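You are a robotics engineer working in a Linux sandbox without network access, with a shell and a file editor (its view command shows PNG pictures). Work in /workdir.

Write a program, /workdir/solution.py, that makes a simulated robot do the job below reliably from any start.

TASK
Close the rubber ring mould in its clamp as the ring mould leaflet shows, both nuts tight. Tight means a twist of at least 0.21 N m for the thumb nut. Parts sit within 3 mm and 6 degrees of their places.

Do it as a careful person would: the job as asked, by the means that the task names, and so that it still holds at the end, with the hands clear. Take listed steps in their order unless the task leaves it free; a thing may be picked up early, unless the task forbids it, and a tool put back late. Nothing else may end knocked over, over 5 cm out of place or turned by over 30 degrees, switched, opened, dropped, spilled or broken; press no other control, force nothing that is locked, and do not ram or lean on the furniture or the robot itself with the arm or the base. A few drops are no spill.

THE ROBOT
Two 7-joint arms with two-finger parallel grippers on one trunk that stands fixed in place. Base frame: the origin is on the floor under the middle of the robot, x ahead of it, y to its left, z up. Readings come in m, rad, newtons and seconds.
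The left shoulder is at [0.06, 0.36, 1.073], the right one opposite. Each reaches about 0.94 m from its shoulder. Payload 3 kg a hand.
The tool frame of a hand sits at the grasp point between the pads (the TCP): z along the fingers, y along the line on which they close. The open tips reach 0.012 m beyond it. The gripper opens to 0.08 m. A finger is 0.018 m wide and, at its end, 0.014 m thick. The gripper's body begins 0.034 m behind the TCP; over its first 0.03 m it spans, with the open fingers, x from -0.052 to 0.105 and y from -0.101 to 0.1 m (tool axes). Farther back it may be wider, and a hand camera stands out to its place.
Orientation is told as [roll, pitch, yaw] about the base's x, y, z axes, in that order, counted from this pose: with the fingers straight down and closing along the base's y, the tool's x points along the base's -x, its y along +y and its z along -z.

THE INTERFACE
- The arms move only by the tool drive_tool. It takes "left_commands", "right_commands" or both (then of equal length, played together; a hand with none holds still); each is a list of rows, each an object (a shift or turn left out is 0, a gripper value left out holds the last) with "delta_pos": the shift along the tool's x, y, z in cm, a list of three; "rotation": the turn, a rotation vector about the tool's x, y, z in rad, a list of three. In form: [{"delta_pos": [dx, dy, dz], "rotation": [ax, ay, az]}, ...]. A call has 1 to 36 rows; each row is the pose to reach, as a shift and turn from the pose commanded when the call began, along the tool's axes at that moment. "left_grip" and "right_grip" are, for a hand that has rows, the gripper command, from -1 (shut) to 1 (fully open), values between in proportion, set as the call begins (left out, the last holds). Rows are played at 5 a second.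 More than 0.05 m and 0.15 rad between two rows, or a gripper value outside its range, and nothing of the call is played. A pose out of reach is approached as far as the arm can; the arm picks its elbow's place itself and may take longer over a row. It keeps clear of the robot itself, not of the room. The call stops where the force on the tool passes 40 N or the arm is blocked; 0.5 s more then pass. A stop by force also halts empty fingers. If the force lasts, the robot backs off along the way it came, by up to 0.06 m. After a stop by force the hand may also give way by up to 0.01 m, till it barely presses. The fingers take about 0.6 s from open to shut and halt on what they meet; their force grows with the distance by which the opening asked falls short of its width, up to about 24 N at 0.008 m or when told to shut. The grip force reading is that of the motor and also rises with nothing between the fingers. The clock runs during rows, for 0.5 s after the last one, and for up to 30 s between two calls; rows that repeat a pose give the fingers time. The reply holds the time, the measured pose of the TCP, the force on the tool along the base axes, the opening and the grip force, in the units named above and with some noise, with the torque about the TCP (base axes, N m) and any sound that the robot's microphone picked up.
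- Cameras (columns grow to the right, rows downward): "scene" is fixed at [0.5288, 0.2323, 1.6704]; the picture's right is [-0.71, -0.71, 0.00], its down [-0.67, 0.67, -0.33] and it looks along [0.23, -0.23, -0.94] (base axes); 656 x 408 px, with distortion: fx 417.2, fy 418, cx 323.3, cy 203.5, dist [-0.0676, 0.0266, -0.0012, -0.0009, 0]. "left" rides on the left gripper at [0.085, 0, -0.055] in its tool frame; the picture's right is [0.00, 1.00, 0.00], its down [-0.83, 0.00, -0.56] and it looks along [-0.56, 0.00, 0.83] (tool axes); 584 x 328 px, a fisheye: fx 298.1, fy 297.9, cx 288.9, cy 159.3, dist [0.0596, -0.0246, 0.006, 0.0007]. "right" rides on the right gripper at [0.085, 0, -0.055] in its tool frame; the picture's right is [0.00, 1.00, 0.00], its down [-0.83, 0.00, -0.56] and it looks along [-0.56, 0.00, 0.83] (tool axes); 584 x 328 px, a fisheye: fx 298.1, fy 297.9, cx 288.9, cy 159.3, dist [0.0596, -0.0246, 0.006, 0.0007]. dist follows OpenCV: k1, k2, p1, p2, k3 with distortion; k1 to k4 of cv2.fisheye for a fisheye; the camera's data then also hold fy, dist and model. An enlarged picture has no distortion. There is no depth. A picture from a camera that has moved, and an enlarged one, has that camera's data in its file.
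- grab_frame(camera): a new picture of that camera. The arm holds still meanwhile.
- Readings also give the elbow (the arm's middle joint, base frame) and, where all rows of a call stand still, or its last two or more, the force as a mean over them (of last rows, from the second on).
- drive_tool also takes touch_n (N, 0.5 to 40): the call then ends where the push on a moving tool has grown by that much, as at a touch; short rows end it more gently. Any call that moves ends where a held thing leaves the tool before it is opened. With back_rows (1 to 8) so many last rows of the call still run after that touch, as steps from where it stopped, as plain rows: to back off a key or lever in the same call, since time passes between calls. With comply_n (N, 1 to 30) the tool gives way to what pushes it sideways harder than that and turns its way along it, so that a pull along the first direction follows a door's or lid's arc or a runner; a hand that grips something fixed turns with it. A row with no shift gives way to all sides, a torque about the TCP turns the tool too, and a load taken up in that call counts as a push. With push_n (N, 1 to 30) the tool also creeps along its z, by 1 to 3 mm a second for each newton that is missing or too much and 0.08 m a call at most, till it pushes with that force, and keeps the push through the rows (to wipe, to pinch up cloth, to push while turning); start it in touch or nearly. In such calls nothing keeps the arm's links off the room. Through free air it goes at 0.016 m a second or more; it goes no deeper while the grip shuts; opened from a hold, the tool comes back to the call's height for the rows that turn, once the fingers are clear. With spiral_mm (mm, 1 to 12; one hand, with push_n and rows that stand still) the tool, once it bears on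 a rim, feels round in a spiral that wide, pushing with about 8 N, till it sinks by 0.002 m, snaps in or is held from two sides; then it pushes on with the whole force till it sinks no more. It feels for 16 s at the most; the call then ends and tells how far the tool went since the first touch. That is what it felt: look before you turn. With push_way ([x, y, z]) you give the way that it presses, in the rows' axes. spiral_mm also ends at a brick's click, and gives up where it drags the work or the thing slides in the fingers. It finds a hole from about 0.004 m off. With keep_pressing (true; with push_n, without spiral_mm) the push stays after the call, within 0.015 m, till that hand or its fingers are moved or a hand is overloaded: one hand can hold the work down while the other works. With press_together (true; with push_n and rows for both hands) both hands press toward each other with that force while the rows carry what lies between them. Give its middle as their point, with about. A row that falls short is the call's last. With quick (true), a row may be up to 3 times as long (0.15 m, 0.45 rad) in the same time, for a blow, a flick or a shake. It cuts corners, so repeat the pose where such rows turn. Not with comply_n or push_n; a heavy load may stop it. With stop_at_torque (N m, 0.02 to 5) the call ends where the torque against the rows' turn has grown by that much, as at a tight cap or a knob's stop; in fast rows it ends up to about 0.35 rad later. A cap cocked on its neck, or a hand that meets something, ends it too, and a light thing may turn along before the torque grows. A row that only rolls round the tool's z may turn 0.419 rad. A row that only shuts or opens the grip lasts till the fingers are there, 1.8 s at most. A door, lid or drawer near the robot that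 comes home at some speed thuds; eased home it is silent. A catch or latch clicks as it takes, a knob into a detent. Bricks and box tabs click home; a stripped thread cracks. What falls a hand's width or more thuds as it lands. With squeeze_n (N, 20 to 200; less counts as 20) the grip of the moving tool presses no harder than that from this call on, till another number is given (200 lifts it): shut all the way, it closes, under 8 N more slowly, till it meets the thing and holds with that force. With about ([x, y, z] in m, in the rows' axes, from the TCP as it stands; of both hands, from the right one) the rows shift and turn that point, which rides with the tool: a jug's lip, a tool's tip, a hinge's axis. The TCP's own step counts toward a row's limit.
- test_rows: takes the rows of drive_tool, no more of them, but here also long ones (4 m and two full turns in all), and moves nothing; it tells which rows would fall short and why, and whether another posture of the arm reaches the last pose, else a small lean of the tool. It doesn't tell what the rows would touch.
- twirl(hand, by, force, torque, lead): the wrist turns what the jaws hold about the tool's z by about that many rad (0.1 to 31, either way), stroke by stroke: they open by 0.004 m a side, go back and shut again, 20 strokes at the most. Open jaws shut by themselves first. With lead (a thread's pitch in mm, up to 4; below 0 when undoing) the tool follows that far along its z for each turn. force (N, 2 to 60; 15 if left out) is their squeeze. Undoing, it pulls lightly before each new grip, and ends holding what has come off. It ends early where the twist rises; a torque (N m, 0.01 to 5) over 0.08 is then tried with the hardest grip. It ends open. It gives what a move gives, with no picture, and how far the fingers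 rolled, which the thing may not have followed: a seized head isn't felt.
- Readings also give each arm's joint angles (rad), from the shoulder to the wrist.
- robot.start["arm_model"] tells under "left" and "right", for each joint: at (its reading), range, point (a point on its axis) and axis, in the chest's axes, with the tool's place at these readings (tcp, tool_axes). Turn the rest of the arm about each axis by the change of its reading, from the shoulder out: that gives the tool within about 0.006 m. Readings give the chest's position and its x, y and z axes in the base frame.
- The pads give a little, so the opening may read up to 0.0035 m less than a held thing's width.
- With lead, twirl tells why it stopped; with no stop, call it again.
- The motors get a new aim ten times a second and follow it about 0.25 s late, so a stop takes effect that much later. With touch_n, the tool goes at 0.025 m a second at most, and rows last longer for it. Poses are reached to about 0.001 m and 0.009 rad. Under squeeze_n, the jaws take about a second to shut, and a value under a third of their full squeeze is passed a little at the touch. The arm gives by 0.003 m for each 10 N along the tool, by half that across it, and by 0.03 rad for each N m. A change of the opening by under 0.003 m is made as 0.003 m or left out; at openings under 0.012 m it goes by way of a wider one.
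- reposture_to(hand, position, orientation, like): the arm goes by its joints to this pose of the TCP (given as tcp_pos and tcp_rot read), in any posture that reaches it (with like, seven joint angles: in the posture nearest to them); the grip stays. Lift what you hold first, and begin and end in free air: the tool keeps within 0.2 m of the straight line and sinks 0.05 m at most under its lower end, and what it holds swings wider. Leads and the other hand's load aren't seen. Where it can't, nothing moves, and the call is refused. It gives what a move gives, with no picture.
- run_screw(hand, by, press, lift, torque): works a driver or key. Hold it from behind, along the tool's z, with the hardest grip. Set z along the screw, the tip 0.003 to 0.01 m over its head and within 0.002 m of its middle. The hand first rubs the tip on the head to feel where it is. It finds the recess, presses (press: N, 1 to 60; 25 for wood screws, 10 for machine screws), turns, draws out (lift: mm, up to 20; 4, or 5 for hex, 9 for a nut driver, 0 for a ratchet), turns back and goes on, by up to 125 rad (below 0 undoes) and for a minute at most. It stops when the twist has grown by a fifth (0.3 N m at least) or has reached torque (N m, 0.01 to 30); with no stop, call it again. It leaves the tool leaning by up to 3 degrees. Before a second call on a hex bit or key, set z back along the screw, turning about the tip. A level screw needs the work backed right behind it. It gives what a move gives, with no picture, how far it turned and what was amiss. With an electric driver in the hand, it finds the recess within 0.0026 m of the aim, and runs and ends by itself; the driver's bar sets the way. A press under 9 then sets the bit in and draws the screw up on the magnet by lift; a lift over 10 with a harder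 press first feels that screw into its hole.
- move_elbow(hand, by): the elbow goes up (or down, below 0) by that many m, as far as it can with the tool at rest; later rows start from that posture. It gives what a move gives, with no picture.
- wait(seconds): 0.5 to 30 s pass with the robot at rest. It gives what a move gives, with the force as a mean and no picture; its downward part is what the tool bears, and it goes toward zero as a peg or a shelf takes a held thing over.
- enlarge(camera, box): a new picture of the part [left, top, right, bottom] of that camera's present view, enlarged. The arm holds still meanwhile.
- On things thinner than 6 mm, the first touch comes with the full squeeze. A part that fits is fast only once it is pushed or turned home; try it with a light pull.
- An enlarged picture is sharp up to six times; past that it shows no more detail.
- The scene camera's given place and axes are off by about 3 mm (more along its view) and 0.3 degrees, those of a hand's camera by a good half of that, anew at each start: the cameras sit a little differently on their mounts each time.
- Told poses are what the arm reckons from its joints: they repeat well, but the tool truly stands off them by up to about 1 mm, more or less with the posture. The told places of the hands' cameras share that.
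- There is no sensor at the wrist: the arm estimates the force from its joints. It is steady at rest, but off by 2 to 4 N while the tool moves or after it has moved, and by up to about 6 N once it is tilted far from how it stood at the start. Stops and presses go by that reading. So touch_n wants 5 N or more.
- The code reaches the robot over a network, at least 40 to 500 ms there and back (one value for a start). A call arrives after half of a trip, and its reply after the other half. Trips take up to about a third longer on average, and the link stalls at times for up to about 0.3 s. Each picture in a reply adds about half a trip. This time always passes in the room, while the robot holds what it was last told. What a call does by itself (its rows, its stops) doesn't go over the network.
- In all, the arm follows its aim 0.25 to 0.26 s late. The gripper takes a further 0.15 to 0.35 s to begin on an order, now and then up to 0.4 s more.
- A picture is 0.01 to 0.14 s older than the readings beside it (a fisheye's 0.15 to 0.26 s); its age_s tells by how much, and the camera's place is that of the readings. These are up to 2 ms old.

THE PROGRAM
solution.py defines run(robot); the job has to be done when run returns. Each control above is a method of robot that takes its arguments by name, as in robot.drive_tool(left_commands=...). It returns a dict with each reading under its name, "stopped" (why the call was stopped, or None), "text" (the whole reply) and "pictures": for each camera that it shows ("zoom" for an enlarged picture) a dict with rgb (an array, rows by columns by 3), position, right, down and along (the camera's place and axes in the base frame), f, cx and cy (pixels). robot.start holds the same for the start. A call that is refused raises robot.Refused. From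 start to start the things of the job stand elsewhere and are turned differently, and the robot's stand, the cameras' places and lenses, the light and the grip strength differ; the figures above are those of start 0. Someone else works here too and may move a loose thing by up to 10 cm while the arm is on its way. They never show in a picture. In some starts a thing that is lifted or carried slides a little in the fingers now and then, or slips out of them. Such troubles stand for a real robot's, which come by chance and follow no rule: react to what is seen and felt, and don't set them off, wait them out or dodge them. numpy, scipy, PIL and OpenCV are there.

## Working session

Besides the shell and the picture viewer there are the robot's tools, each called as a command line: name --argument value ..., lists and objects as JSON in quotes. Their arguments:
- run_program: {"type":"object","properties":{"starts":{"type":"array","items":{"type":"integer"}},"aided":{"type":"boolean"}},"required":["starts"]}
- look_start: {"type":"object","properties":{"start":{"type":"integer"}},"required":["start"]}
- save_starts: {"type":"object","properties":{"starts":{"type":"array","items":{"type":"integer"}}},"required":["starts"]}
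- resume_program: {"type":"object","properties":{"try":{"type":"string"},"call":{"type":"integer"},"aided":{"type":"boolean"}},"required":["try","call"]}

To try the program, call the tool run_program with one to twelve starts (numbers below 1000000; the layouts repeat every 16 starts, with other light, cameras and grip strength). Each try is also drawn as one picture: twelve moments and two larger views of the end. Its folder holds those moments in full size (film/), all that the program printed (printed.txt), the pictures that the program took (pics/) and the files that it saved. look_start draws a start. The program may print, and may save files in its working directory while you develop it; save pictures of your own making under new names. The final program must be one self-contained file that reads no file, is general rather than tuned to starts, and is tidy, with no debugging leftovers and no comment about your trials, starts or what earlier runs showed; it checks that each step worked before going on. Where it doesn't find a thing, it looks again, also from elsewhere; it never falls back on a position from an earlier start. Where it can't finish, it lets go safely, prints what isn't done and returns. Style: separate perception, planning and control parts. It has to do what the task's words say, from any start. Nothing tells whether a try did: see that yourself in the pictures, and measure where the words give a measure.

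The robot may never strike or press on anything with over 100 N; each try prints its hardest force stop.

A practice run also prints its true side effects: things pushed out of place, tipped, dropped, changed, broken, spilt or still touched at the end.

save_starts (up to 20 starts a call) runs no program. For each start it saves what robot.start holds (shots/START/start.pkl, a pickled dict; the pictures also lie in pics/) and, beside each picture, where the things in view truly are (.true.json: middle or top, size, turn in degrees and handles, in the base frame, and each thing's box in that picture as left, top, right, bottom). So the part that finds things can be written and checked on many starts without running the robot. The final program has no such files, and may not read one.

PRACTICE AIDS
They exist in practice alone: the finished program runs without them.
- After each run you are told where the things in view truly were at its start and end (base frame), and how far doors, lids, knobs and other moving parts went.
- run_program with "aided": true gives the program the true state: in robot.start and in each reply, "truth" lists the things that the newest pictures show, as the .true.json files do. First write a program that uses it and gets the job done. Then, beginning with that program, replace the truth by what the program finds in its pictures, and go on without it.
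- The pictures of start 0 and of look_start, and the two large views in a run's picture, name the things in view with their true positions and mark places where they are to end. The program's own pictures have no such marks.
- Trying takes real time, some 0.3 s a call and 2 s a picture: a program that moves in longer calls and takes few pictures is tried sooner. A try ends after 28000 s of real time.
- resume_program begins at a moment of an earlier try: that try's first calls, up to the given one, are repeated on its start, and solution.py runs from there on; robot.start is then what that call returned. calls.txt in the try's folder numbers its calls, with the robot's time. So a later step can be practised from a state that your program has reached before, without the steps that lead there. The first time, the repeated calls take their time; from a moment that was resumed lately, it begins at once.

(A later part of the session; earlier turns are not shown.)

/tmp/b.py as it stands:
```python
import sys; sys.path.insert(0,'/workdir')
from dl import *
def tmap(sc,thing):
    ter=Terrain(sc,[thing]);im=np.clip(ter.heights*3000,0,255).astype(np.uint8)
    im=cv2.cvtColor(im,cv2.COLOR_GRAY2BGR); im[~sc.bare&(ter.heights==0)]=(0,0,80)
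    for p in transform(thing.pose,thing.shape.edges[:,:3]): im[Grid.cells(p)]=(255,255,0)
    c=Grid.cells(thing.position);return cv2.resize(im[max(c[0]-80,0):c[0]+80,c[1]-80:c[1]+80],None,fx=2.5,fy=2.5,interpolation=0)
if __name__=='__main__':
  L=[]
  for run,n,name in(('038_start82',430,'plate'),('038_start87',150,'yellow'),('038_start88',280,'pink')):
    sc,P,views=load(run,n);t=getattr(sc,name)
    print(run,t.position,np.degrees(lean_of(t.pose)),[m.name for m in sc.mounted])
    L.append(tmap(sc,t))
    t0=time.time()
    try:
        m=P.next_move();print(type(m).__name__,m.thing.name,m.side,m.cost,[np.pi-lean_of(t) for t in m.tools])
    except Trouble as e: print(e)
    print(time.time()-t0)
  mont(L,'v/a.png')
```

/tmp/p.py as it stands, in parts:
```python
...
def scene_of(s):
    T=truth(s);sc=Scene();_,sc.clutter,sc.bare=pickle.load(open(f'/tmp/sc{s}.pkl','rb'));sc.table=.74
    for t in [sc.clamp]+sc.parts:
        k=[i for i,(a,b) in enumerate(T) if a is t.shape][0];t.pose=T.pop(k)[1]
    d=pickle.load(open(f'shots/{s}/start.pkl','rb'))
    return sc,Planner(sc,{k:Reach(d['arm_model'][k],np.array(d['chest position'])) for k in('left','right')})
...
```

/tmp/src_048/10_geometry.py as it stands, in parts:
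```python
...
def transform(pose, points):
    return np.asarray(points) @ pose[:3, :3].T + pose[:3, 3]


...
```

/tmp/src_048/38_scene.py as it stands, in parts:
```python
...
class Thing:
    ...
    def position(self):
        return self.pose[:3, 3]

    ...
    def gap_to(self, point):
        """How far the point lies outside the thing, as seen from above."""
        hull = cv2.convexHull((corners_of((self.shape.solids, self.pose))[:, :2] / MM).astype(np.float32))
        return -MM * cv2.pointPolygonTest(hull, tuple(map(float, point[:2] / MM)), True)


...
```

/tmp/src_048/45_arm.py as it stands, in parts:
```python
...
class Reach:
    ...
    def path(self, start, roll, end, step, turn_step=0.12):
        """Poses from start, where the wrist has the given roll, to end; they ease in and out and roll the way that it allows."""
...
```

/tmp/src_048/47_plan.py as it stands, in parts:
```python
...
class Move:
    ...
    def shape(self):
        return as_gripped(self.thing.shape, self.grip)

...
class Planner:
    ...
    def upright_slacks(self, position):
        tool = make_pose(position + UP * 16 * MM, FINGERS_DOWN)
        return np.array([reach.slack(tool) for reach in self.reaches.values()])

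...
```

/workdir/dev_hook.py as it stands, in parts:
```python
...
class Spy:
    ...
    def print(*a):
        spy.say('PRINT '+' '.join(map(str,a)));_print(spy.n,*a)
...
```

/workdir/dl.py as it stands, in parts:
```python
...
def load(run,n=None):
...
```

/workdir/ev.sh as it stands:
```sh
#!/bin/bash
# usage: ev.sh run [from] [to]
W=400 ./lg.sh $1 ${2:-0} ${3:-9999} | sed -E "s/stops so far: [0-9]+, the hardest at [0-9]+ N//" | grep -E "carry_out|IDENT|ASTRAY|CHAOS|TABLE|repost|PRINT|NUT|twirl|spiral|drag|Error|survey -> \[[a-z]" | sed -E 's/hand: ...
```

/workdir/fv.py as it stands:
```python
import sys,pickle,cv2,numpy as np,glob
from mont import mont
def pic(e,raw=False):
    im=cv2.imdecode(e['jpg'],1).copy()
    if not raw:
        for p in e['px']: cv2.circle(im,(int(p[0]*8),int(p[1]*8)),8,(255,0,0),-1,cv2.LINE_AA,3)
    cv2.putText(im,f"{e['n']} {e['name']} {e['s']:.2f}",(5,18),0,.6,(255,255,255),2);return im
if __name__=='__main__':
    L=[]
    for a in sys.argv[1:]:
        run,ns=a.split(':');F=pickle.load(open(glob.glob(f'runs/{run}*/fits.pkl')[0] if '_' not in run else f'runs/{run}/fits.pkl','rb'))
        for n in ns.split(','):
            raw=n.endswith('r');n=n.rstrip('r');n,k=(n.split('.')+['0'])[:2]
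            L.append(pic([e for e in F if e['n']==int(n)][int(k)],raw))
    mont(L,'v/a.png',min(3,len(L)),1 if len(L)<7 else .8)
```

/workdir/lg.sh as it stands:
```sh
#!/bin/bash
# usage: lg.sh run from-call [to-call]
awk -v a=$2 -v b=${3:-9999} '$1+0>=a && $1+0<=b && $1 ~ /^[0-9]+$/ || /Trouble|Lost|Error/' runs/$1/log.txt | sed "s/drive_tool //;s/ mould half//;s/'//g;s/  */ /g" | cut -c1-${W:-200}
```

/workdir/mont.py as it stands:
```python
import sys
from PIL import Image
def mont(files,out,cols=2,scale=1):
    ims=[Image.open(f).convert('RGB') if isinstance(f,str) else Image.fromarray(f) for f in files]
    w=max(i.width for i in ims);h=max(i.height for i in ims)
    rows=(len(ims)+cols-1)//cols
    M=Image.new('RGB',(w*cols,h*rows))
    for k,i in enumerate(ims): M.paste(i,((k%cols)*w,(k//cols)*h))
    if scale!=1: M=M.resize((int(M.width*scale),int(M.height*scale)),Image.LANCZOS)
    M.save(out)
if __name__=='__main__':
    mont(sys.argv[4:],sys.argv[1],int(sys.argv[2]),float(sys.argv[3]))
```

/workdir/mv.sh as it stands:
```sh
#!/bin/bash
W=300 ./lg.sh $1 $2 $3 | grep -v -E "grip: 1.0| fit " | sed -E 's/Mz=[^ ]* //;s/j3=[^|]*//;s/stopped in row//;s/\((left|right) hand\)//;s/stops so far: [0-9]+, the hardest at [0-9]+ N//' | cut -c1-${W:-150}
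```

```bash
cd /workdir && for s in 123 125; do grep -n "stopped" runs/049_start$s/log.txt | grep -v "TOUCH\|twist" | cut -c1-200; done; W=110 ./ev.sh 049_start128 0 200 | grep -v "NUT\|twirl"; echo; W=150 ./lg.sh 049_start131 40 92 | grep -v "fit " | cut -c1-120 | sed 's/j3=.*//' 
```

```text
545:285  1062   drive_tool l n=17 {'push_n': 30.0} p=[663.9 -15.5 818.7] F=[-0.9 -0.7  5.2] Mz=0.04 w=0.0/27 j3=0.14 j7=0.64 ez=1.23 | stopped in row 2 (left hand): the force on the tool passed its li
100: 80   163   drive_tool l n=5 {'push_n': 12.0} p=[692.4 -11.8 782.2] F=[1.  0.8 0.3] Mz=0.01 w=18.5/34 j3=0.36 j7=-1.79 ez=1.18 | stopped in row 3 (left hand): the force on the tool passed its limi
 12 31 TABLE 742.4 -> 740.6
 25 62 reposture_to l {position: [0.3801, 0.4999, 1.0729], orientation: [0.0, 0.0, 0.0], like: [-0.41, -0.5, 0
 59 143 carry_out yellow right cost=2.5 host=clamp tilt=[0.0, 0.0]
 62 151 reposture_to l {position: [0.3801, 0.4999, 1.0729], orientation: [0.0, 0.0, 0.0], like: [-0.41, -0.5, 
 80 179 carry_out stout core left cost=2.4 host=yellow tilt=[0.2, 0.2]
100 212 carry_out slim core left cost=2.9 host=yellow tilt=[0.0, 0.0]
115 234 l n=5 {push_n: 14.0, spiral_mm: 3} p=[715.1 -88.1 782.7] | the left tool went since the first touch: [
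120 241 carry_out pink left cost=3.2 host=yellow mould half tilt=[0.2, 0.2]
137 266 carry_out pressure plate right cost=0.7 host=clamp tilt=[0.0, 0.0]
139 273 reposture_to l {position: [0.3801, 0.4999, 1.0729], orientation: [0.0, 0.0, 0.0], like: [-0.41, -0.5, 
155 300 carry_out thumb nut right cost=0.3 host=clamp tilt=[0.0, 0.0]
177 336 PRINT Set back: the fingers came down on something at the clamp.
181 346 reposture_to r {position: [0.3801, -0.5001, 1.0729], orientation: [0.0, 0.0, 0.0], like: [-0.41, -0.5,
190 362 survey -> [thumb nut]

 40 99 l n=15 {left_grip: 0.45} p=[472.5 183. 801.9] F=[ 0.5 -0.8 -0.1] Mz=0.03 w=57.7/0 
 42 101 l n=4 {} p=[472.9 182.6 772.5] F=[ 0.9 -0.1 -0.7] Mz=0.02 w=57.7/0 
 43 102 l n=5 {touch_n: 7.0} p=[472.6 183.4 757.7] F=[ 0.3 -0.3 0.5] Mz=0.21 w=57.7/0 
 44 104 l n=1 {left_grip: -1.0} p=[472.5 183.1 757.9] F=[ 0.4 -0.5 -0.1] Mz=0.19 w=47.6/33 
 44 104 line_up 
 45 106 l n=4 {} p=[472.4 183.2 773.2] F=[ 0.2 -0.2 -1.1] Mz=0.04 w=47.6/33 
 46 112 l n=27 {} p=[497.1 47.1 879.6] F=[-0.2 -0.2 -1.5] Mz=-0.08 w=47.6/33 
 48 115 l n=9 {} p=[562.3 -39. 788. ] F=[ 1. 0.3 -0.4] Mz=-0.02 w=47.6/33 
 49 115 MEAS slid=[ 0.4 0.4 -0.4] off=[-0.4 0.9 19. ] r=[ 0.2 0. -0.1]
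 49 115 push_home 
 50 116 l n=3 {} p=[562.6 -40.9 778.9] F=[ 0.2 -0.8 0. ] Mz=-0.09 w=47.6/33 
 51 118 l n=5 {touch_n: 7.0} p=[563.1 -39.5 774.3] F=[ 0.3 0.8 -0.1] Mz=-0.05 w=47.6/32 
 52 120 l n=5 {push_n: 12.0} p=[563.8 -39.3 771.7] F=[-2.5 5.9 11.4] Mz=-0.20 w=47.6/33 
 53 120 MEAS slid=[-0.8 -0.6 0.6] off=[ 0.3 -0.1 3.3] r=[-2.3 3.3 -0. ]
 54 121 l n=3 {} p=[562.6 -39.8 775.7] F=[ 0.9 1.2 -2.5] Mz=-0.12 w=47.6/32 
 55 122 l n=3 {} p=[564.1 -39. 782.2] F=[ 0.7 -0.8 -1.5] Mz=-0.02 w=47.6/32 
 56 124 l n=3 {} p=[563.6 -39.5 778.9] F=[-0.3 -0.2 -0.1] Mz=0.04 w=47.6/33 
 57 125 l n=5 {touch_n: 7.0} p=[562.5 -39.2 774.5] F=[ 1.4 -1.3 1.3] Mz=0.02 w=47.6/32 
 58 127 l n=5 {push_n: 12.0} p=[562.9 -38.7 771.8] F=[-0.5 2.6 9.2] Mz=-0.12 w=47.6/33 
 59 127 MEAS slid=[-0.3 -0.2 0.2] off=[0.1 1. 3.2] r=[-2.3 2.7 -0.1]
 60 128 l n=3 {} p=[562.2 -39.3 777.9] F=[ 0.4 -1.5 -0.2] Mz=0.00 w=47.6/33 
 61 129 l n=3 {} p=[563.6 -38.9 782.4] F=[ 0.1 -1.3 0.7] Mz=0.20 w=47.6/33 
 62 131 l n=3 {} p=[561.1 -40.7 779. ] F=[-0.7 0.1 -0.3] Mz=-0.05 w=47.6/32 
 63 132 l n=5 {touch_n: 7.0} p=[561.2 -41.2 774.1] F=[ 1.2 -0.5 0. ] Mz=0.01 w=47.6/33 
 64 134 l n=5 {push_n: 12.0} p=[561.8 -41.1 772.1] F=[-0.8 4.5 11.7] Mz=-0.26 w=47.6/33 
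 65 134 MEAS slid=[-0.3 -0.4 0.9] off=[-0.5 -1.3 4.1] r=[-2.6 2.8 -0.2]
 66 135 l n=3 {} p=[560.8 -41.5 776. ] F=[ 0. -0.9 -1.8] Mz=-0.06 w=47.6/33 
 67 137 l n=3 {} p=[562.2 -41.2 781.6] F=[ 0.4 -0.3 -1. ] Mz=-0.01 w=47.6/32 
 68 138 l n=3 {} p=[560.8 -39.5 778.7] F=[ 0.5 -0.4 -0.1] Mz=-0.05 w=47.6/33 
 69 139 l n=5 {touch_n: 7.0} p=[559.9 -39.4 775.5] F=[1.1 1.7 0.8] Mz=-0.04 w=47.6/33 
 70 141 l n=5 {push_n: 12.0} p=[559.7 -39.8 775.1] F=[-2. 3.7 10.8] Mz=-0.34 w=47.6/33 
 71 141 MEAS slid=[-0.2 -0.6 -0.2] off=[-2.2 0.1 6.6] r=[-0.6 0.5 -0.4]
 72 142 l n=3 {} p=[560.2 -39.1 778.1] F=[ 0.9 0.8 -1.4] Mz=-0.04 w=47.6/33 
 73 144 l n=3 {} p=[559.6 -40.3 784.2] F=[ 0.3 0.2 -1. ] Mz=0.00 w=47.6/32 
 74 145 l n=3 {} p=[562.8 -40.5 778.7] F=[ 0.3 -0.6 -0.4] Mz=0.01 w=47.6/33 
 75 146 l n=5 {touch_n: 7.0} p=[562.1 -42.1 775.4] F=[-0.4 -1.1 0.9] Mz=0.01 w=47.6/33 
 76 148 l n=5 {push_n: 12.0} p=[562. -42.1 774.8] F=[-1.2 -0.6 10.7] Mz=-0.22 w=47.6/32 
 77 148 MEAS slid=[0.1 0.3 0.2] off=[ 0.2 -2. 6.5] r=[-0.8 0.5 0.2]
 78 150 l n=3 {} p=[562.4 -41.3 777.7] F=[-1.5 -0.9 -1.6] Mz=-0.28 w=47.6/32 
 79 151 l n=3 {} p=[561.3 -42.1 783.8] F=[ 0.5 -0.5 -0.3] Mz=-0.02 w=47.6/33 
 80 152 l n=3 {} p=[563.2 -38.7 778.9] F=[ 1. -0.5 0. ] Mz=-0.07 w=47.6/33 
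 81 154 l n=5 {touch_n: 7.0} p=[562.9 -39.9 775.6] F=[0.1 0.6 0.6] Mz=-0.10 w=47.6/33 
 82 155 l n=5 {push_n: 12.0} p=[562.6 -40.3 775. ] F=[-3.7 3.1 11.1] Mz=-0.36 w=47.6/32 
 83 155 MEAS slid=[ 0.3 0. -0.2] off=[ 1.2 -0.2 6.5] r=[-0.8 0.5 -0.5]
 84 157 l n=3 {} p=[563.2 -39.4 778.1] F=[ 0.1 -1.2 -0.7] Mz=0.06 w=47.6/33 
 85 158 l n=3 {} p=[562.8 -41. 784.4] F=[ 1.5 -0.4 -1.3] Mz=0.00 w=47.6/33 
 86 159 l n=3 {} p=[559.7 -41.2 777.7] F=[ 1.3 -0.3 0.7] Mz=-0.08 w=47.6/32 
 87 161 l n=5 {touch_n: 7.0} p=[559.8 -41.5 775.6] F=[-0.6 0.8 0.7] Mz=0.09 w=47.6/33 
 88 162 l n=5 {push_n: 12.0} p=[559.7 -42.5 774.6] F=[-2.9 3.1 11.4] Mz=-0.14 w=47.6/32 
 89 162 MEAS slid=[-0.1 0.3 0.2] off=[-1.9 -2.2 6.3] r=[-1.1 0.6 -0.6]
 90 164 l n=3 {} p=[559.5 -41.4 777.9] F=[ 1.1 -0.8 -1.9] Mz=0.12 w=47.6/32 
 91 165 l n=3 {} p=[560.1 -42.4 783.6] F=[ 0.6 -1.1 -2.1] Mz=-0.02 w=47.6/33 
 91 165 PRINT Set back: the yellow does not go home.
 91 165 put_back 
 92 168 l n=10 {} p=[560.1 -42.4 867.9] F=[ 0. -0.5 0.3] Mz=-0.05 w=47.6/32 
```

```bash
cd /workdir && W=150 ./lg.sh 049_start128 155 225 | grep -v "fit " | cut -c1-140 | sed 's/j3=[^|]*//' | grep -v "reposture\|grip: 1.0"; W=150 ./lg.sh 049_start128 36 59 | grep -v "fit " | cut -c1-140 | sed 's/j3=[^|]*//' | grep -v "reposture\|grip: 1.0"; python fv.py 049_start131:53,59,49
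```

```text
155 300 INPLACE pressure plate True mounted=True [(0.0, 0, 0.78), (0.0, 0, 0.78), (28.6, 0, 0.15)]
155 300 carry_out thumb nut right cost=0.3 host=clamp tilt=[0.0, 0.0]
156 303 r n=13 {right_grip: -0.07} p=[ 583.6 -170.3 801.7] F=[ 0. -1.1 -1.6] Mz=0.07 w=36.7/0 | 
158 305 r n=4 {} p=[ 583.2 -169. 772.5] F=[ 0. -0.6 -0.2] Mz=-0.10 w=36.7/0 | 
159 307 r n=6 {touch_n: 7.0} p=[ 584.8 -169.6 757.4] F=[-0.1 0.4 0. ] Mz=0.09 w=36.7/0 | 
160 308 r n=1 {right_grip: -1.0} p=[ 584.4 -170. 757.1] F=[0.4 0. 0.1] Mz=0.02 w=28.1/25 | 
160 308 line_up 
161 309 r n=4 {} p=[ 584.2 -170. 772.2] F=[1.7 1.2 0. ] Mz=-0.19 w=28.1/25 | 
162 313 r n=14 {} p=[743.9 -43.2 865.9] F=[ 1.5 -2.1 -1.3] Mz=0.04 w=28.1/25 | 
164 315 r n=7 {} p=[788.9 -87.3 842.9] F=[ 0.9 -1.3 -0.6] Mz=-0.04 w=28.1/25 | 
165 315 MEAS slid=[0.6 0.5 0.6] off=[ 1.1 0.4 27.4] r=[0. 0.4 0.2]
165 315 push_home 
166 317 r n=3 {} p=[787.3 -87.6 833.3] F=[ 1.1 -1.6 -0.9] Mz=-0.10 w=28.1/25 | 
167 318 r n=8 {touch_n: 7.0} p=[788.5 -87.3 826.8] F=[ 0.9 -0.7 -1.4] Mz=0.04 w=27.3/25 | stopped in row 6 (right h
168 320 r n=5 {push_n: 12.0} p=[787.5 -87.6 815.5] F=[-6.9 -3.6 11.3] Mz=0.06 w=27.3/25 | 
169 320 MEAS slid=[-0.5 -0.4 0.7] off=[-0.9 -0.4 0.7] r=[-0. -0.1 -0.6]
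169 320 let_go 
170 322 r n=1 {right_grip: -0.07} p=[787.5 -87.6 815.4] F=[ 1. -0.8 -1.2] Mz=0.04 w=37.4/0 | 
171 325 r n=8 {} p=[788.6 -87.8 854.1] F=[ 1.4 -0.5 -1.1] Mz=-0.12 w=37.4/0 | 
172 326 r n=3 {} p=[787.3 -87.2 859.7] F=[ 1. 0.4 -1.5] Mz=-0.06 w=37.4/0 | 
173 326 NUT ok=True play=7.16 []
173 326 INPLACE thumb nut True mounted=True [(0.0, 0, 0.9), (0.0, 0, 0.9)]
173 326 slide 
174 332 r n=11 {right_grip: 0.75} p=[722. -88.1 846.8] F=[ 1.8 -1.5 -0.8] Mz=0.23 w=70.3/0 | 
176 335 r n=9 {} p=[722.3 -87.2 777.6] F=[ 1. 0.4 -0.7] Mz=0.10 w=70.3/0 | 
177 336 r n=4 {touch_n: 7.0} p=[723.5 -87.1 768.8] F=[ 1. -1.1 0.6] Mz=0.02 w=70.3/0 | stopped in row 4 (right hand
177 336 PRINT Set back: the fingers came down on something at the clamp.
178 338 r n=1 {right_grip: 0.96} p=[722.5 -87. 768.9] F=[ 1.4 -1. -0.6] Mz=-0.04 w=78.3/0 | 
179 340 r n=10 {} p=[722.5 -87.2 843.8] F=[0.6 0.1 0. ] Mz=-0.16 w=78.3/0 | 
190 362 survey -> [thumb nut]
204 397 survey -> []
207 413 NUT ok=False play=7.21 []
207 413 INPLACE thumb nut False mounted=False [(-0.3, 0, 0.12), (-0.3, 0, 0.12)]
207 413 slide 
208 423 r n=27 {right_grip: 0.75} p=[740.3 -86.9 845.5] F=[ 0.9 -0.9 -0.3] Mz=-0.09 w=70.3/0 | 
210 426 r n=9 {} p=[740.3 -87.3 777.2] F=[ 0.3 -2.5 0. ] Mz=0.09 w=70.3/0 | 
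211 427 r n=4 {touch_n: 7.0} p=[740.2 -86.8 766. ] F=[ 1.9 -1.8 -0.2] Mz=0.06 w=70.3/0 | 
212 429 r n=1 {right_grip: -1.0} p=[739.8 -87.9 766. ] F=[ 0.9 -3.7 0.3] Mz=0.01 w=61.9/25 | 
213 433 r n=19 {} p=[684. -61.6 766.3] F=[12.8 -5.8 -1. ] Mz=-0.01 w=61.9/25 | 
214 435 r n=3 {} p=[679.3 -59.1 766.4] F=[ 7.5 -8.6 -1.2] Mz=0.05 w=61.9/25 | 
214 435 let_go 
215 437 r n=1 {right_grip: 0.75} p=[679.3 -59.1 766.3] F=[-0.2 -2.1 -1.2] Mz=-0.03 w=69.9/0 | 
216 439 r n=8 {} p=[675.8 -54.6 811.5] F=[ 1.8 -0.9 -1.3] Mz=-0.09 w=69.9/0 | 
217 440 r n=3 {} p=[679.4 -59. 811.3] F=[ 2. -1.2 -1.1] Mz=-0.02 w=69.9/0 | 
218 441 r n=1 {right_grip: 0.95} p=[679.3 -58.9 811.3] F=[ 2.2 -1.2 -0.8] Mz=-0.14 w=77.9/0 | 
219 443 r n=7 {} p=[679.3 -58.9 844.5] F=[ 1.2 0.5 -0.2] Mz=-0.02 w=77.9/0 | 
 36 92 r n=35 {right_grip: 0.75} p=[754.1 2.8 845.6] F=[2. 0.5 0.7] Mz=-0.08 w=69.9/0 | 
 38 95 r n=9 {} p=[755.5 2.9 777.6] F=[ 1. 2.3 -0.4] Mz=-0.08 w=69.9/0 | 
 39 96 r n=4 {touch_n: 7.0} p=[755. 2.7 765.2] F=[ 1.4 1.1 -0.2] Mz=-0.05 w=69.9/0 | 
 40 98 r n=1 {right_grip: -1.0} p=[755. 2.6 765.3] F=[1.5 1.3 0. ] Mz=-0.08 w=61.9/25 | 
 41 104 r n=28 {} p=[708.7 -83.5 764.4] F=[3.5 5.8 2. ] Mz=0.24 w=62.4/25 | 
 42 106 r n=3 {} p=[708.6 -87.7 764.3] F=[0.7 4.9 2.2] Mz=0.31 w=62.4/25 | 
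 42 106 let_go 
 43 107 r n=1 {right_grip: 0.75} p=[708.6 -87.7 764.3] F=[ 2. -1. 2.2] Mz=0.04 w=70.3/0 | 
 44 109 r n=8 {} p=[710.9 -90.7 812. ] F=[ 1.7 -1.4 0.4] Mz=-0.04 w=70.3/0 | 
 45 111 r n=3 {} p=[708.8 -88.2 808.9] F=[ 0.4 -1.5 -0.4] Mz=-0.04 w=70.3/0 | 
 46 112 r n=1 {right_grip: 0.96} p=[708.8 -88.3 808.9] F=[ 0.5 -1.5 -0.4] Mz=-0.04 w=78.3/0 | 
 47 114 r n=7 {} p=[708.5 -88.5 845. ] F=[ 0.2 -1. -0.2] Mz=-0.12 w=78.3/0 | 
 57 134 survey -> []
 57 134 read_label 
 59 143 label_share -> 0.0
 59 143 carry_out yellow right cost=2.5 host=clamp tilt=[0.0, 0.0]
```

View /workdir/v/a.png

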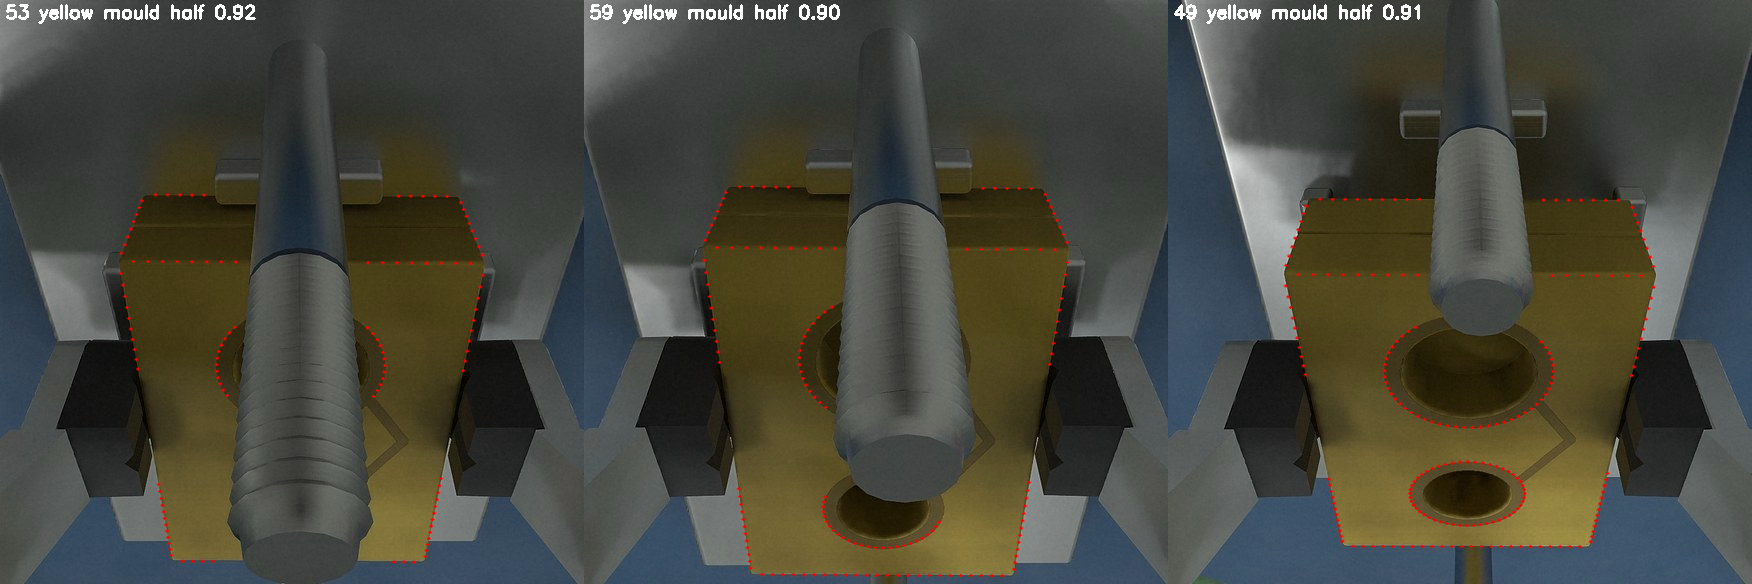

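```bash
cd /workdir && W=330 ./lg.sh 049_start123 283 286 | grep -v "fit " | sed 's/j3=[^|]*//'; W=200 ./lg.sh 049_start125 79 80 | grep -v "fit " | sed 's/j3=[^|]*//'; cat > /tmp/ph.py <<'E'
import glob,re,collections
C=collections.defaultdict(collections.Counter);stops=[]
for f in sorted(glob.glob('runs/04*/log.txt')+glob.glob('runs/03[169]*/log.txt')):
    name=None;prev=''
    for l in open(f):
        if 'carry_out' in l: name=' '.join(l.split()[3:5]) if 'host=None' not in l else None;n=0;ph=False
        if 'push_home' in l: ph=True;n=0
        if name and ph and 'touch_n' in l: n+=1
        if name and ph and ('let_go' in l or 'PRINT' in l): C[name][n if 'let_go' in l else -n]+=1;ph=False
        if 'passed its limit' in l: stops.append((f.split('/')[1],l.split()[0],name,re.search(r'\{.*?\}',l).group(0),re.search(r'row \d+',l).group(0) if 'row ' in l else '',re.search(r'limit at (\d+)',l).group(1),'prevF',re.search(r'F=\[.*?\]',prev).group(0)))
        if ' F=' in l: prev=l
for k,v in C.items(): print(k,sorted(v.items()))
for s in stops: print(*s)
E
python /tmp/ph.py
```

```text
283 1055 l n=7 {} p=[664.2 -15. 830.6] F=[ 1. -1.5 1.9] Mz=0.19 w=0.0/26 | 
284 1061 l n=25 {touch_n: 30.0} p=[663.8 -15.5 818.2] F=[-6.7 1.5 22.3] Mz=0.08 w=0.0/26 | 
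285 1062 l n=17 {push_n: 30.0} p=[663.9 -15.5 818.7] F=[-0.9 -0.7 5.2] Mz=0.04 w=0.0/27 | stopped in row 2 (left hand): the force on the tool passed its limit at 51 N (the readings are from after the stop); the commanded pose is now the measured one
286 1065 l n=8 {} p=[664.1 -15.4 861.8] F=[ 1.3 -0.5 1.4] Mz=-0.26 w=0.0/0 | 
 79 162 l n=6 {touch_n: 7.0} p=[692.9 -11.8 788.5] F=[ 1. 1. -0.4] Mz=0.20 w=18.5/35 | stopped in row 4 (left hand): TOUCH
 80 163 l n=5 {push_n: 12.0} p=[692.4 -11.8 782.2] F=[1. 0.8 0.3] Mz=0.01 w=18.5/34 | stopped in row 3 (left hand): the force on the tool passed its limit at 40 N (the reading
yellow mould [(-7, 1), (1, 41), (2, 7), (3, 14), (4, 3), (7, 1)]
stout core [(1, 66)]
slim core [(1, 65)]
pink mould [(-7, 1), (1, 49), (2, 12), (3, 3), (4, 1)]
pressure plate [(1, 60), (3, 1)]
thumb nut [(1, 122)]
sprue bush [(-7, 29), (1, 59), (2, 1)]
031_start66 131 pink mould {'push_n': 22.0} row 4 40 prevF F=[1.1 0.5 0.4]
031_start72 13 None {'touch_n': 7.0} row 11 40 prevF F=[ 0.2 -0.1  0. ]
031_start75 142 pink mould {'push_n': 22.0} row 7 40 prevF F=[ 0.4  2.7 -0.4]
031_start78 113 pink mould {'push_n': 22.0} row 3 40 prevF F=[-0.6  0.8  0.2]
036_start85 113 stout core {'push_n': 12.0} row 3 40 prevF F=[-0.7 -0.4  0.3]
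039_start91 810 sprue bush {'push_n': 14.0, 'spiral_mm': 3} row 5 40 prevF F=[ 0.8  2.3 11.3]
039_start91 956 sprue bush {'push_n': 22.0} row 2 40 prevF F=[-4.1  0.6  8.7]
039_start91 1804 sprue bush {'push_n': 14.0, 'spiral_mm': 3} row 5 40 prevF F=[-2.4 -3.4 12. ]
039_start91 2520 sprue bush {'touch_n': 7.0} row 27 40 prevF F=[ 2.7  0.7 -1.3]
039_start91 2750 sprue bush {'push_n': 14.0, 'spiral_mm': 3} row 5 40 prevF F=[-2.8 -4.3 11.8]
039_start91 3145 sprue bush {'push_n': 14.0, 'spiral_mm': 3} row 5 40 prevF F=[-1.8 -4.9 11.7]
039_start91 3173 sprue bush {'touch_n': 7.0} row 27 40 prevF F=[ 1.2 -3.3  0.9]
039_start91 3244 sprue bush {'push_n': 14.0, 'spiral_mm': 3} row 2 40 prevF F=[-1.3 -2.7  1.4]
039_start91 3274 sprue bush {'push_n': 14.0, 'spiral_mm': 3} row 5 40 prevF F=[-1.8 -4.6 11.3]
039_start91 3380 sprue bush {'push_n': 12.0} row 4 40 prevF F=[-0.4  1.3  0.4]
039_start91 3544 sprue bush {'touch_n': 7.0} row 27 40 prevF F=[ 0.6  1.2 -1. ]
039_start91 3745 sprue bush {'touch_n': 7.0} row 3 40 prevF F=[ 2.4  1.  -0.8]
039_start91 3900 sprue bush {'push_n': 14.0, 'spiral_mm': 3} row 5 40 prevF F=[-1.8 -3.7 12.3]
039_start91 3918 sprue bush {'push_n': 12.0} row 4 40 prevF F=[-0.6 -2.4 -0.1]
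039_start91 4050 sprue bush {'push_n': 14.0, 'spiral_mm': 3} row 5 40 prevF F=[-3.3  6.7 12.1]
039_start91 4171 sprue bush {'push_n': 12.0} row 3 40 prevF F=[ 0.   2.2 -2.1]
039_start91 4467 sprue bush {'push_n': 14.0, 'spiral_mm': 3} row 5 40 prevF F=[-2.7 -3.8 12.2]
039_start91 4507 sprue bush {'push_n': 14.0, 'spiral_mm': 3} row 5 40 prevF F=[-3.  -3.6 11.9]
039_start91 4909 sprue bush {'touch_n': 7.0} row 3 40 prevF F=[1.5 3.  0.5]
039_start92 473 pressure plate {} row 26 40 prevF F=[ 0.8 -0.6  0.8]
039_start92 603 pressure plate {'right_grip': 0.5} row 1 230 prevF F=[-4.9 -5.6 21.5]
041_start95 155 pink mould {'right_grip': -1.0} row 1 44 prevF F=[-1.4 -1.8 -0.1]
041_start98 166 pressure plate {'right_grip': -1.0} row 1 40 prevF F=[-0.6 -0.7  2.2]
044_start100 146 pink mould {'push_n': 12.0} row 5 40 prevF F=[ 1.2 -0.3 -0.1]
044_start101 308 sprue bush {'touch_n': 7.0} row 10 40 prevF F=[-0.3 -1.4  1.2]
044_start102 68 None {} row 9 40 prevF F=[ 1.   0.8 -0.5]
044_start102 398 sprue bush {'push_n': 30.0} row 4 40 prevF F=[ 2.3 -0.4  2.4]
045_start124 42 None {'touch_n': 18.0} row 14 40 prevF F=[ 2.3 -1.   3. ]
048_start117 140 pink mould {'push_n': 12.0} row 5 40 prevF F=[-0.1  0.  -0.2]
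049_start123 285 sprue bush {'push_n': 30.0} row 2 51 prevF F=[-6.7  1.5 22.3]
049_start125 80 stout core {'push_n': 12.0} row 3 40 prevF F=[ 1.   1.  -0.4]
```

```bash
cd /workdir && cat /tmp/mc.py; cat > /tmp/bt.py <<'E'
import glob,re
o=[]
for f in sorted(glob.glob('runs/04[1-9]*/log.txt')):
    a=None
    for l in open(f):
        z=lambda:float(re.search(r'p=\[(.*?)\]',l).group(1).split()[2])
        if "'touch_n': 30" in l: a=z()
        if "'push_n': 30" in l: o.append(f'{a-817:.1f}>{z()-817:.1f}')
print(' '.join(o))
E
python /tmp/bt.py; W=130 ./ev.sh 049_start122 0 120 | grep -v repost;  W=130 ./ev.sh 049_start127 0 240 | grep -v "repost\|NUT\|twirl"
```

```text
import sys; sys.path.insert(0,'/tmp')
from p import *
import p as M
from scipy.optimize import minimize
from b import tmap
def rest(sc,thing,pose,rng):
    sh=thing.shape;ter=Terrain(sc,[thing]);pts=np.concatenate([s.skin(3*MM) for s in sh.solids])
    com=UP*(27*MM if sh is BUSH else sh.height/2)
    base=flat_pose(yaw=yaw_of(pose)+rng.normal()*(3 if sh.is_round else .2))
    u=rng.random()
    if sh.is_round and u<.8: base=base@make_pose(axes=rotation([0,np.pi/2,0]))
    elif (sh.soft or sh is BUSH) and u>.88: base=base@make_pose(axes=rotation([np.pi,0,0]))
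    xy=pose[:2,3]+rng.normal(size=2)*(.03 if sh.is_round else .012)
    def P(x):
        p=make_pose((*(xy+x[2:]*.05),0),rotation([x[0],x[1],0])@base[:3,:3])@make_pose(-com)
        w=transform(p,pts);return raised(p,(sc.table+ter.heights[Grid.cells(w)]-w[:,2]).max())
    f=lambda x: transform(P(x),com)[2]+(.15 if sh.is_round else .4)*.05*np.hypot(*x[2:])+1e-4*np.hypot(*x[:2])
    x=np.zeros(4);fx=f(x)
    for s in np.geomspace(.25,.01,500):
        y=x+s*rng.normal(size=4)*(rng.random(4)<.6);fy=f(y)
        if fy<fx: x,fx=y,fy
    return P(x)
def apply(sc,m):
    if isinstance(m,Drag):
        t=m.thing;t.pose=shifted(t.pose,m.shift)
    elif m.thing is sc.clamp: sc.move_stack(m.place.pose);return
    else:
        t=m.thing;t.pose=m.place.pose
        if m.place.host: sc.mounted.append(t);return
    # settle
    A=t.pose[:3,:3];com=transform(t.pose,UP*t.shape.height/2)
    if t.shape.is_round and abs(A[2,2])<.7: sw=swing_between(A[:,2],unit(A[:,2]*(1,1,0)))
    else: k=2 if t.shape.is_round else np.abs(A[2]).argmax();sw=swing_between(A[:,k]*np.sign(A[2,k]),UP)
    p=make_pose(com,rotation(sw)@A)@flat_pose(z=-t.shape.height/2)
    if t.shape.reversible and p[2,2]<-.5: p=p@turned_over(2,t.shape.height/2,t.shape.height/2)
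    t.pose=raised(p,sc.table-corners_of((t.shape.solids,p))[:,2].min())
def tag(m): return ('DRAG' if isinstance(m,Drag) else 'mount' if m.place.host else 'mv')+':'+m.thing.name[:3]
def cases(s,K):
    rng=np.random.default_rng(s);sc,P=scene_of(s);out=[]
    m=P.clamp_move()
    if m: sc.clamp.pose=m.place.pose
    T=[sc.clamp]+sc.parts
    while len(sc.mounted)<8:
        m=P.next_move()
        if not isinstance(m,Drag) and m.place.host and m.thing.shape is not NUT:
            R=P.reaches[m.side];a,b=m.tools;ter=Terrain(sc,[m.thing]);lp=inverse(m.grip)
            skin=np.concatenate([hand_skin(m.shape.width)]+[transform(lp,x.skin(8*MM)) for x in m.shape.solids])
            v=Viewpoints(R,CAM_ON_TOOL).of_stack(sc,b,ter,skin,[(hand_solids(m.shape.width),np.eye(4)),(m.shape.solids,lp)])
            a=raised(a,.015);path=[a]*2+route(R,ter,a,R.roll(a),v,skin,.03)+[v]*4+route(R,ter,v,R.roll(v),raised(b,m.place.entry+.015),skin,.03)
            for k in range(K):
                pose=rest(sc,m.thing,path[rng.integers(len(path))]@lp,rng)
                out.append((s,T.index(m.thing),[pose if t is m.thing else t.pose for t in T],[T.index(t) for t in sc.mounted]))
        apply(sc,m)
    return out
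def setup(c):
    sc,P=scene_of(c[0]);T=[sc.clamp]+sc.parts
    for t,p in zip(T,c[2]): t.pose=p
    sc.mounted=[T[i] for i in c[3]];return sc,P,T[c[1]]
def solve(c):
    sc,P,t=setup(c);o=[]
    try:
        while t not in sc.mounted and len(o)<7:
            m=P.next_move();o.append(tag(m));apply(sc,m)
    except Trouble as e: o.append('STUCK')
    return t in sc.mounted,o
if __name__=='__main__':
    import multiprocessing as mp,collections
    if sys.argv[1]=='gen':
        with mp.Pool(2) as p: C=sum(p.starmap(cases,[(s,5) for s in range(16)]),[])
        pickle.dump(C,open('/tmp/mc.pkl','wb'))
    else:
        C=pickle.load(open('/tmp/mc.pkl','rb'))
        I=pickle.load(open('/tmp/mcbad.pkl','rb')) if sys.argv[1]=='bad' else range(len(C))
        with mp.Pool(2) as p: R=p.map(solve,[C[i] for i in I],4)
        N='clamp yellow stout slim pink plate n n bush'.split()
        for k in (1,2,3,4,5,8):
            r=[(i,x) for i,x in zip(I,R) if C[i][1]==k]
            print(N[k],sum(x[0] for i,x in r),'/',len(r),[i for i,x in r if not x[0]]);print('   ',dict(collections.Counter(' '.join(x[1]) for i,x in r).most_common(7)))
        if sys.argv[1]!='bad': pickle.dump([i for i,x in zip(I,R) if not x[0]],open('/tmp/mcbad.pkl','wb'))
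3.7>0.2 0.9>-0.1 0.3>-0.1 4.2>2.8 0.1>-0.3 0.7>0.2 -0.3>-0.6 4.6>2.8 0.2>-0.2 1.1>0.8 7.0>3.3 -0.1>-0.7 0.7>-0.4 1.1>0.1 1.4>-0.5 0.0>-0.3 0.4>0.0 7.2>5.7 5.3>3.7 3.6>2.4 1.4>-0.2 -0.3>-0.5 0.5>0.3 0.8>-0.4 3.5>0.0 0.5>0.4 0.8>0.6 1.3>0.1 0.5>-0.2 -0.1>-0.9 0.0>-0.3 1.9>-0.2 1.0>0.6 1.1>0.3 1.6>0.5 0.3>0.0 1.2>1.7 -0.1>-0.4 -0.2>-1.2 1.8>1.2 0.5>-0.3 0.4>-0.2 -0.3>-1.1
 13 32 TABLE 745.2 -> 740.8
 40 100 carry_out yellow right cost=3.0 host=clamp tilt=[0.0, 0.0]
 59 137 carry_out stout core left cost=0.0 host=yellow tilt=[0.0, 0.0]
 64 153 IDENT stout core True [(stout core, array([596.4, 276.3, 740.6]), 0, ), (slim core, array([699.2, 255.2, 740.8]), 0, ), (s
 81 178 PRINT Set back: the slim core cannot be brought to its place.
 95 210 carry_out slim core left cost=0.0 host=yellow tilt=[0.0, 0.0]
114 239 carry_out pink left cost=0.3 host=yellow mould half tilt=[0.0, 0.0]
 12 31 TABLE 743.3 -> 739.9
 81 191 carry_out pressure plate right cost=13.9 host=None tilt=[0.65, 0.65]
 94 216 carry_out yellow right cost=3.3 host=clamp tilt=[0.2, 0.2]
112 242 carry_out stout core right cost=1.8 host=yellow tilt=[0.2, 0.2]
114 245 IDENT stout core True [(stout core, array([577.5, 41.6, 740.3]), 0, ), (slim core, array([793.1, 178.1, 739.8]), 0, ), (sp
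131 270 carry_out slim core left cost=3.5 host=yellow tilt=[0.2, 0.2]
152 308 carry_out pink right cost=1.4 host=yellow mould half tilt=[0.0, 0.0]
189 365 carry_out pressure plate right cost=0.7 host=clamp tilt=[0.0, 0.0]
207 388 carry_out thumb nut left cost=0.4 host=clamp tilt=[0.0, 0.0]
227 422 carry_out thumb nut right cost=0.2 host=clamp tilt=[0.0, 0.0]
```

```bash
cd /workdir && cat /tmp/p.py; W=330 ./lg.sh 049_start122 62 64 | cut -c1-400; python - <<'E'
from dl import *
for n in (40,59,81,95):
    sc,P,v=load('049_start122',n);print(n,[(t.name[:5],t.position*1e3) for t in (sc.stout,sc.slim,sc.bush)])
E
grep -n "survey ->" runs/049_start122/log.txt
```

```text
import sys; sys.path.insert(0,'/workdir')
from dl import *
def scene_of(s):
    T=truth(s);sc=Scene();_,sc.clutter,sc.bare=pickle.load(open(f'/tmp/sc{s}.pkl','rb'));sc.table=.74
    for t in [sc.clamp]+sc.parts:
        k=[i for i,(a,b) in enumerate(T) if a is t.shape][0];t.pose=T.pop(k)[1]
    d=pickle.load(open(f'shots/{s}/start.pkl','rb'))
    return sc,Planner(sc,{k:Reach(d['arm_model'][k],np.array(d['chest position'])) for k in('left','right')})
def fmt(m):
    t=m.thing.pose@m.grip
    return f"{(chr(83)+chr(76)+chr(32)) if m.slides else str()}{m.thing.name[:3]}:{m.side[0]}{'' if m.place.host else '>'+str((m.place.pose[:2,3]-m.thing.position[:2]).round(2))+str(round(wrapped(yaw_of(m.place.pose)-yaw_of(m.thing.pose)),1))}{'t%.2f'%(np.pi-lean_of(t)) if np.pi-lean_of(t)>.01 else ''} {m.cost:.1f}"
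if __name__=='__main__':
  for s in range(int(sys.argv[1]),int(sys.argv[2])):
    sc,P=scene_of(s);t0=time.time();o=[]
    try:
        m=P.clamp_move()
        if m: o.append(fmt(m));sc.clamp.pose=m.place.pose
        while len(sc.mounted)<8 and len(o)<16:
            m=P.next_move()
            if isinstance(m,Drag): o.append(f'DRAG {m.thing.name} {m.side} {m.shift} t{np.pi-lean_of(m.start):.2f} {m.cost:.1f}');m.thing.pose=shifted(m.thing.pose,m.shift);continue
            o.append(fmt(m));m.thing.pose=m.place.pose
            if m.place.host: sc.mounted.append(m.thing)
    except Trouble as e: o.append(str(e))
    print(s,' | '.join(o),round(time.time()-t0,1))
 62 149 reposture_to r n=0 {hand: right, position: [0.3799, -0.5, 1.0731], orientation: [0.0, 0.0, 0.0], like: [-0.41, -0.5, 0.0, 2.5, 0.0, 1.1, -0.41]} p=[ 379.7 -499.4 1072.8] F=[ 1.3 -0.4 0.6] Mz=-0.17 w=80.0/0 j3=0.11 j7=-0.48 ez=1.38 | 
 63 153 l n=15 {left_grip: -0.31} p=[593.1 274.3 807.6] F=[ 2.8 1. -1.5] Mz=0.13 w=27.6/0 j3=0.25 j7=-0.98 ez=1.32 | 
 64 153 fit stout core v1 sup=0.74 d=[ 4. 2.2 -0.2] r=[ 0. -0. -0.] 
 64 153 IDENT stout core True [(stout core, array([596.4, 276.3, 740.6]), 0, ), (slim core, array([699.2, 255.2, 740.8]), 0, ), (sprue bush, array([796.7, 239.4, 740.7]), 0, )]
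40 [('stout', array([592.48, 274.18, 740.73])), ('slim ', array([699.2 , 255.15, 740.78])), ('sprue', array([796.68, 239.39, 740.74]))]
59 [('stout', array([592.48, 274.18, 740.73])), ('slim ', array([699.2 , 255.15, 740.78])), ('sprue', array([796.68, 239.39, 740.74]))]
81 [('stout', array([637.95,  90.04, 760.74])), ('slim ', array([699.2 , 255.15, 740.78])), ('sprue', array([796.68, 239.39, 740.74]))]
95 [('stout', array([637.59,  89.76, 760.82])), ('slim ', array([478.33, -56.08, 740.75])), ('sprue', array([802.51, 240.46, 740.75]))]
8: 11    19 survey -> []
115: 93   202 survey -> []
```

```bash
cd /workdir && export OMP_NUM_THREADS=1 && cat > /tmp/ld.py <<'E'
import sys; sys.path.insert(0,'/tmp')
from p import *
for s in range(16):
    sc,P=scene_of(s);T=[sc.clamp]+sc.parts
    J={}
    for c in('scene','left','right'):
        for t in json.load(open(f'/workdir/shots/{s}/pics/000_{c}.true.json'))['things']: J[t['name']]=t
    b=np.array(J['bush block']['centre'][:2]) if 'bush block' in J else np.array(J['orange case']['centre'][:2])+(.05,-.165)
    rel=np.array([t.position[:2]-b for t in T])
    def gap(a,c): return min(a.gap_to(p) for p in transform(c.pose,c.shape.footprint))
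    g=sorted((round(gap(a,c)*1e3),a.name[:3],c.name[:3]) for a,c in itertools.combinations(T,2))[:3]
    sl=sorted((round(P.upright_slacks(t.position).max()*1e3),t.name[:3]) for t in T)[:2]
    gb=min(t.gap_to(np.append(b,0)) for t in T)
    print(s,b,'clamp',rel[0],'min',rel[1:].min(0),'max',rel[1:].max(0),g,sl,round(gb*1e3))
E
python /tmp/ld.py
```

```text
0 [0.82 0.14] clamp [-0.06 -0.14] min [-0.24 -0.32] max [0.02 0.16] [(29, 'yel', 'pre'), (32, 'yel', 'pin'), (33, 'cla', 'yel')] [(-21, 'thu'), (-7, 'spr')] 44
1 [0.67 0.19] clamp [-0.01 -0.16] min [-0.25 -0.3 ] max [-0.03  0.1 ] [(34, 'pin', 'pre'), (38, 'cla', 'thu'), (43, 'sli', 'thu')] [(100, 'cla'), (156, 'spr')] 104
2 [0.67 0.19] clamp [-0.09 -0.15] min [-0.24 -0.3 ] max [0.02 0.07] [(22, 'cla', 'pin'), (26, 'yel', 'thu'), (27, 'sli', 'spr')] [(90, 'spr'), (103, 'sli')] 87
3 [0.67 0.09] clamp [-0.11 -0.13] min [-0.27 -0.31] max [0.03 0.09] [(19, 'yel', 'pre'), (44, 'cla', 'thu'), (49, 'pre', 'thu')] [(52, 'spr'), (115, 'sto')] 62
4 [0.72 0.24] clamp [ 0.01 -0.12] min [-0.25 -0.35] max [0.1  0.01] [(23, 'sto', 'sli'), (42, 'pre', 'thu'), (44, 'thu', 'thu')] [(23, 'sto'), (59, 'pin')] 53Traceback (most recent call last):
  File "/tmp/ld.py", line 8, in <module>
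    b=np.array(J['bush block']['centre'][:2]) if 'bush block' in J else np.array(J['orange case']['centre'][:2])+(.05,-.165)
                                                                                 ~^^^^^^^^^^^^^^^
KeyError: 'orange case'
```

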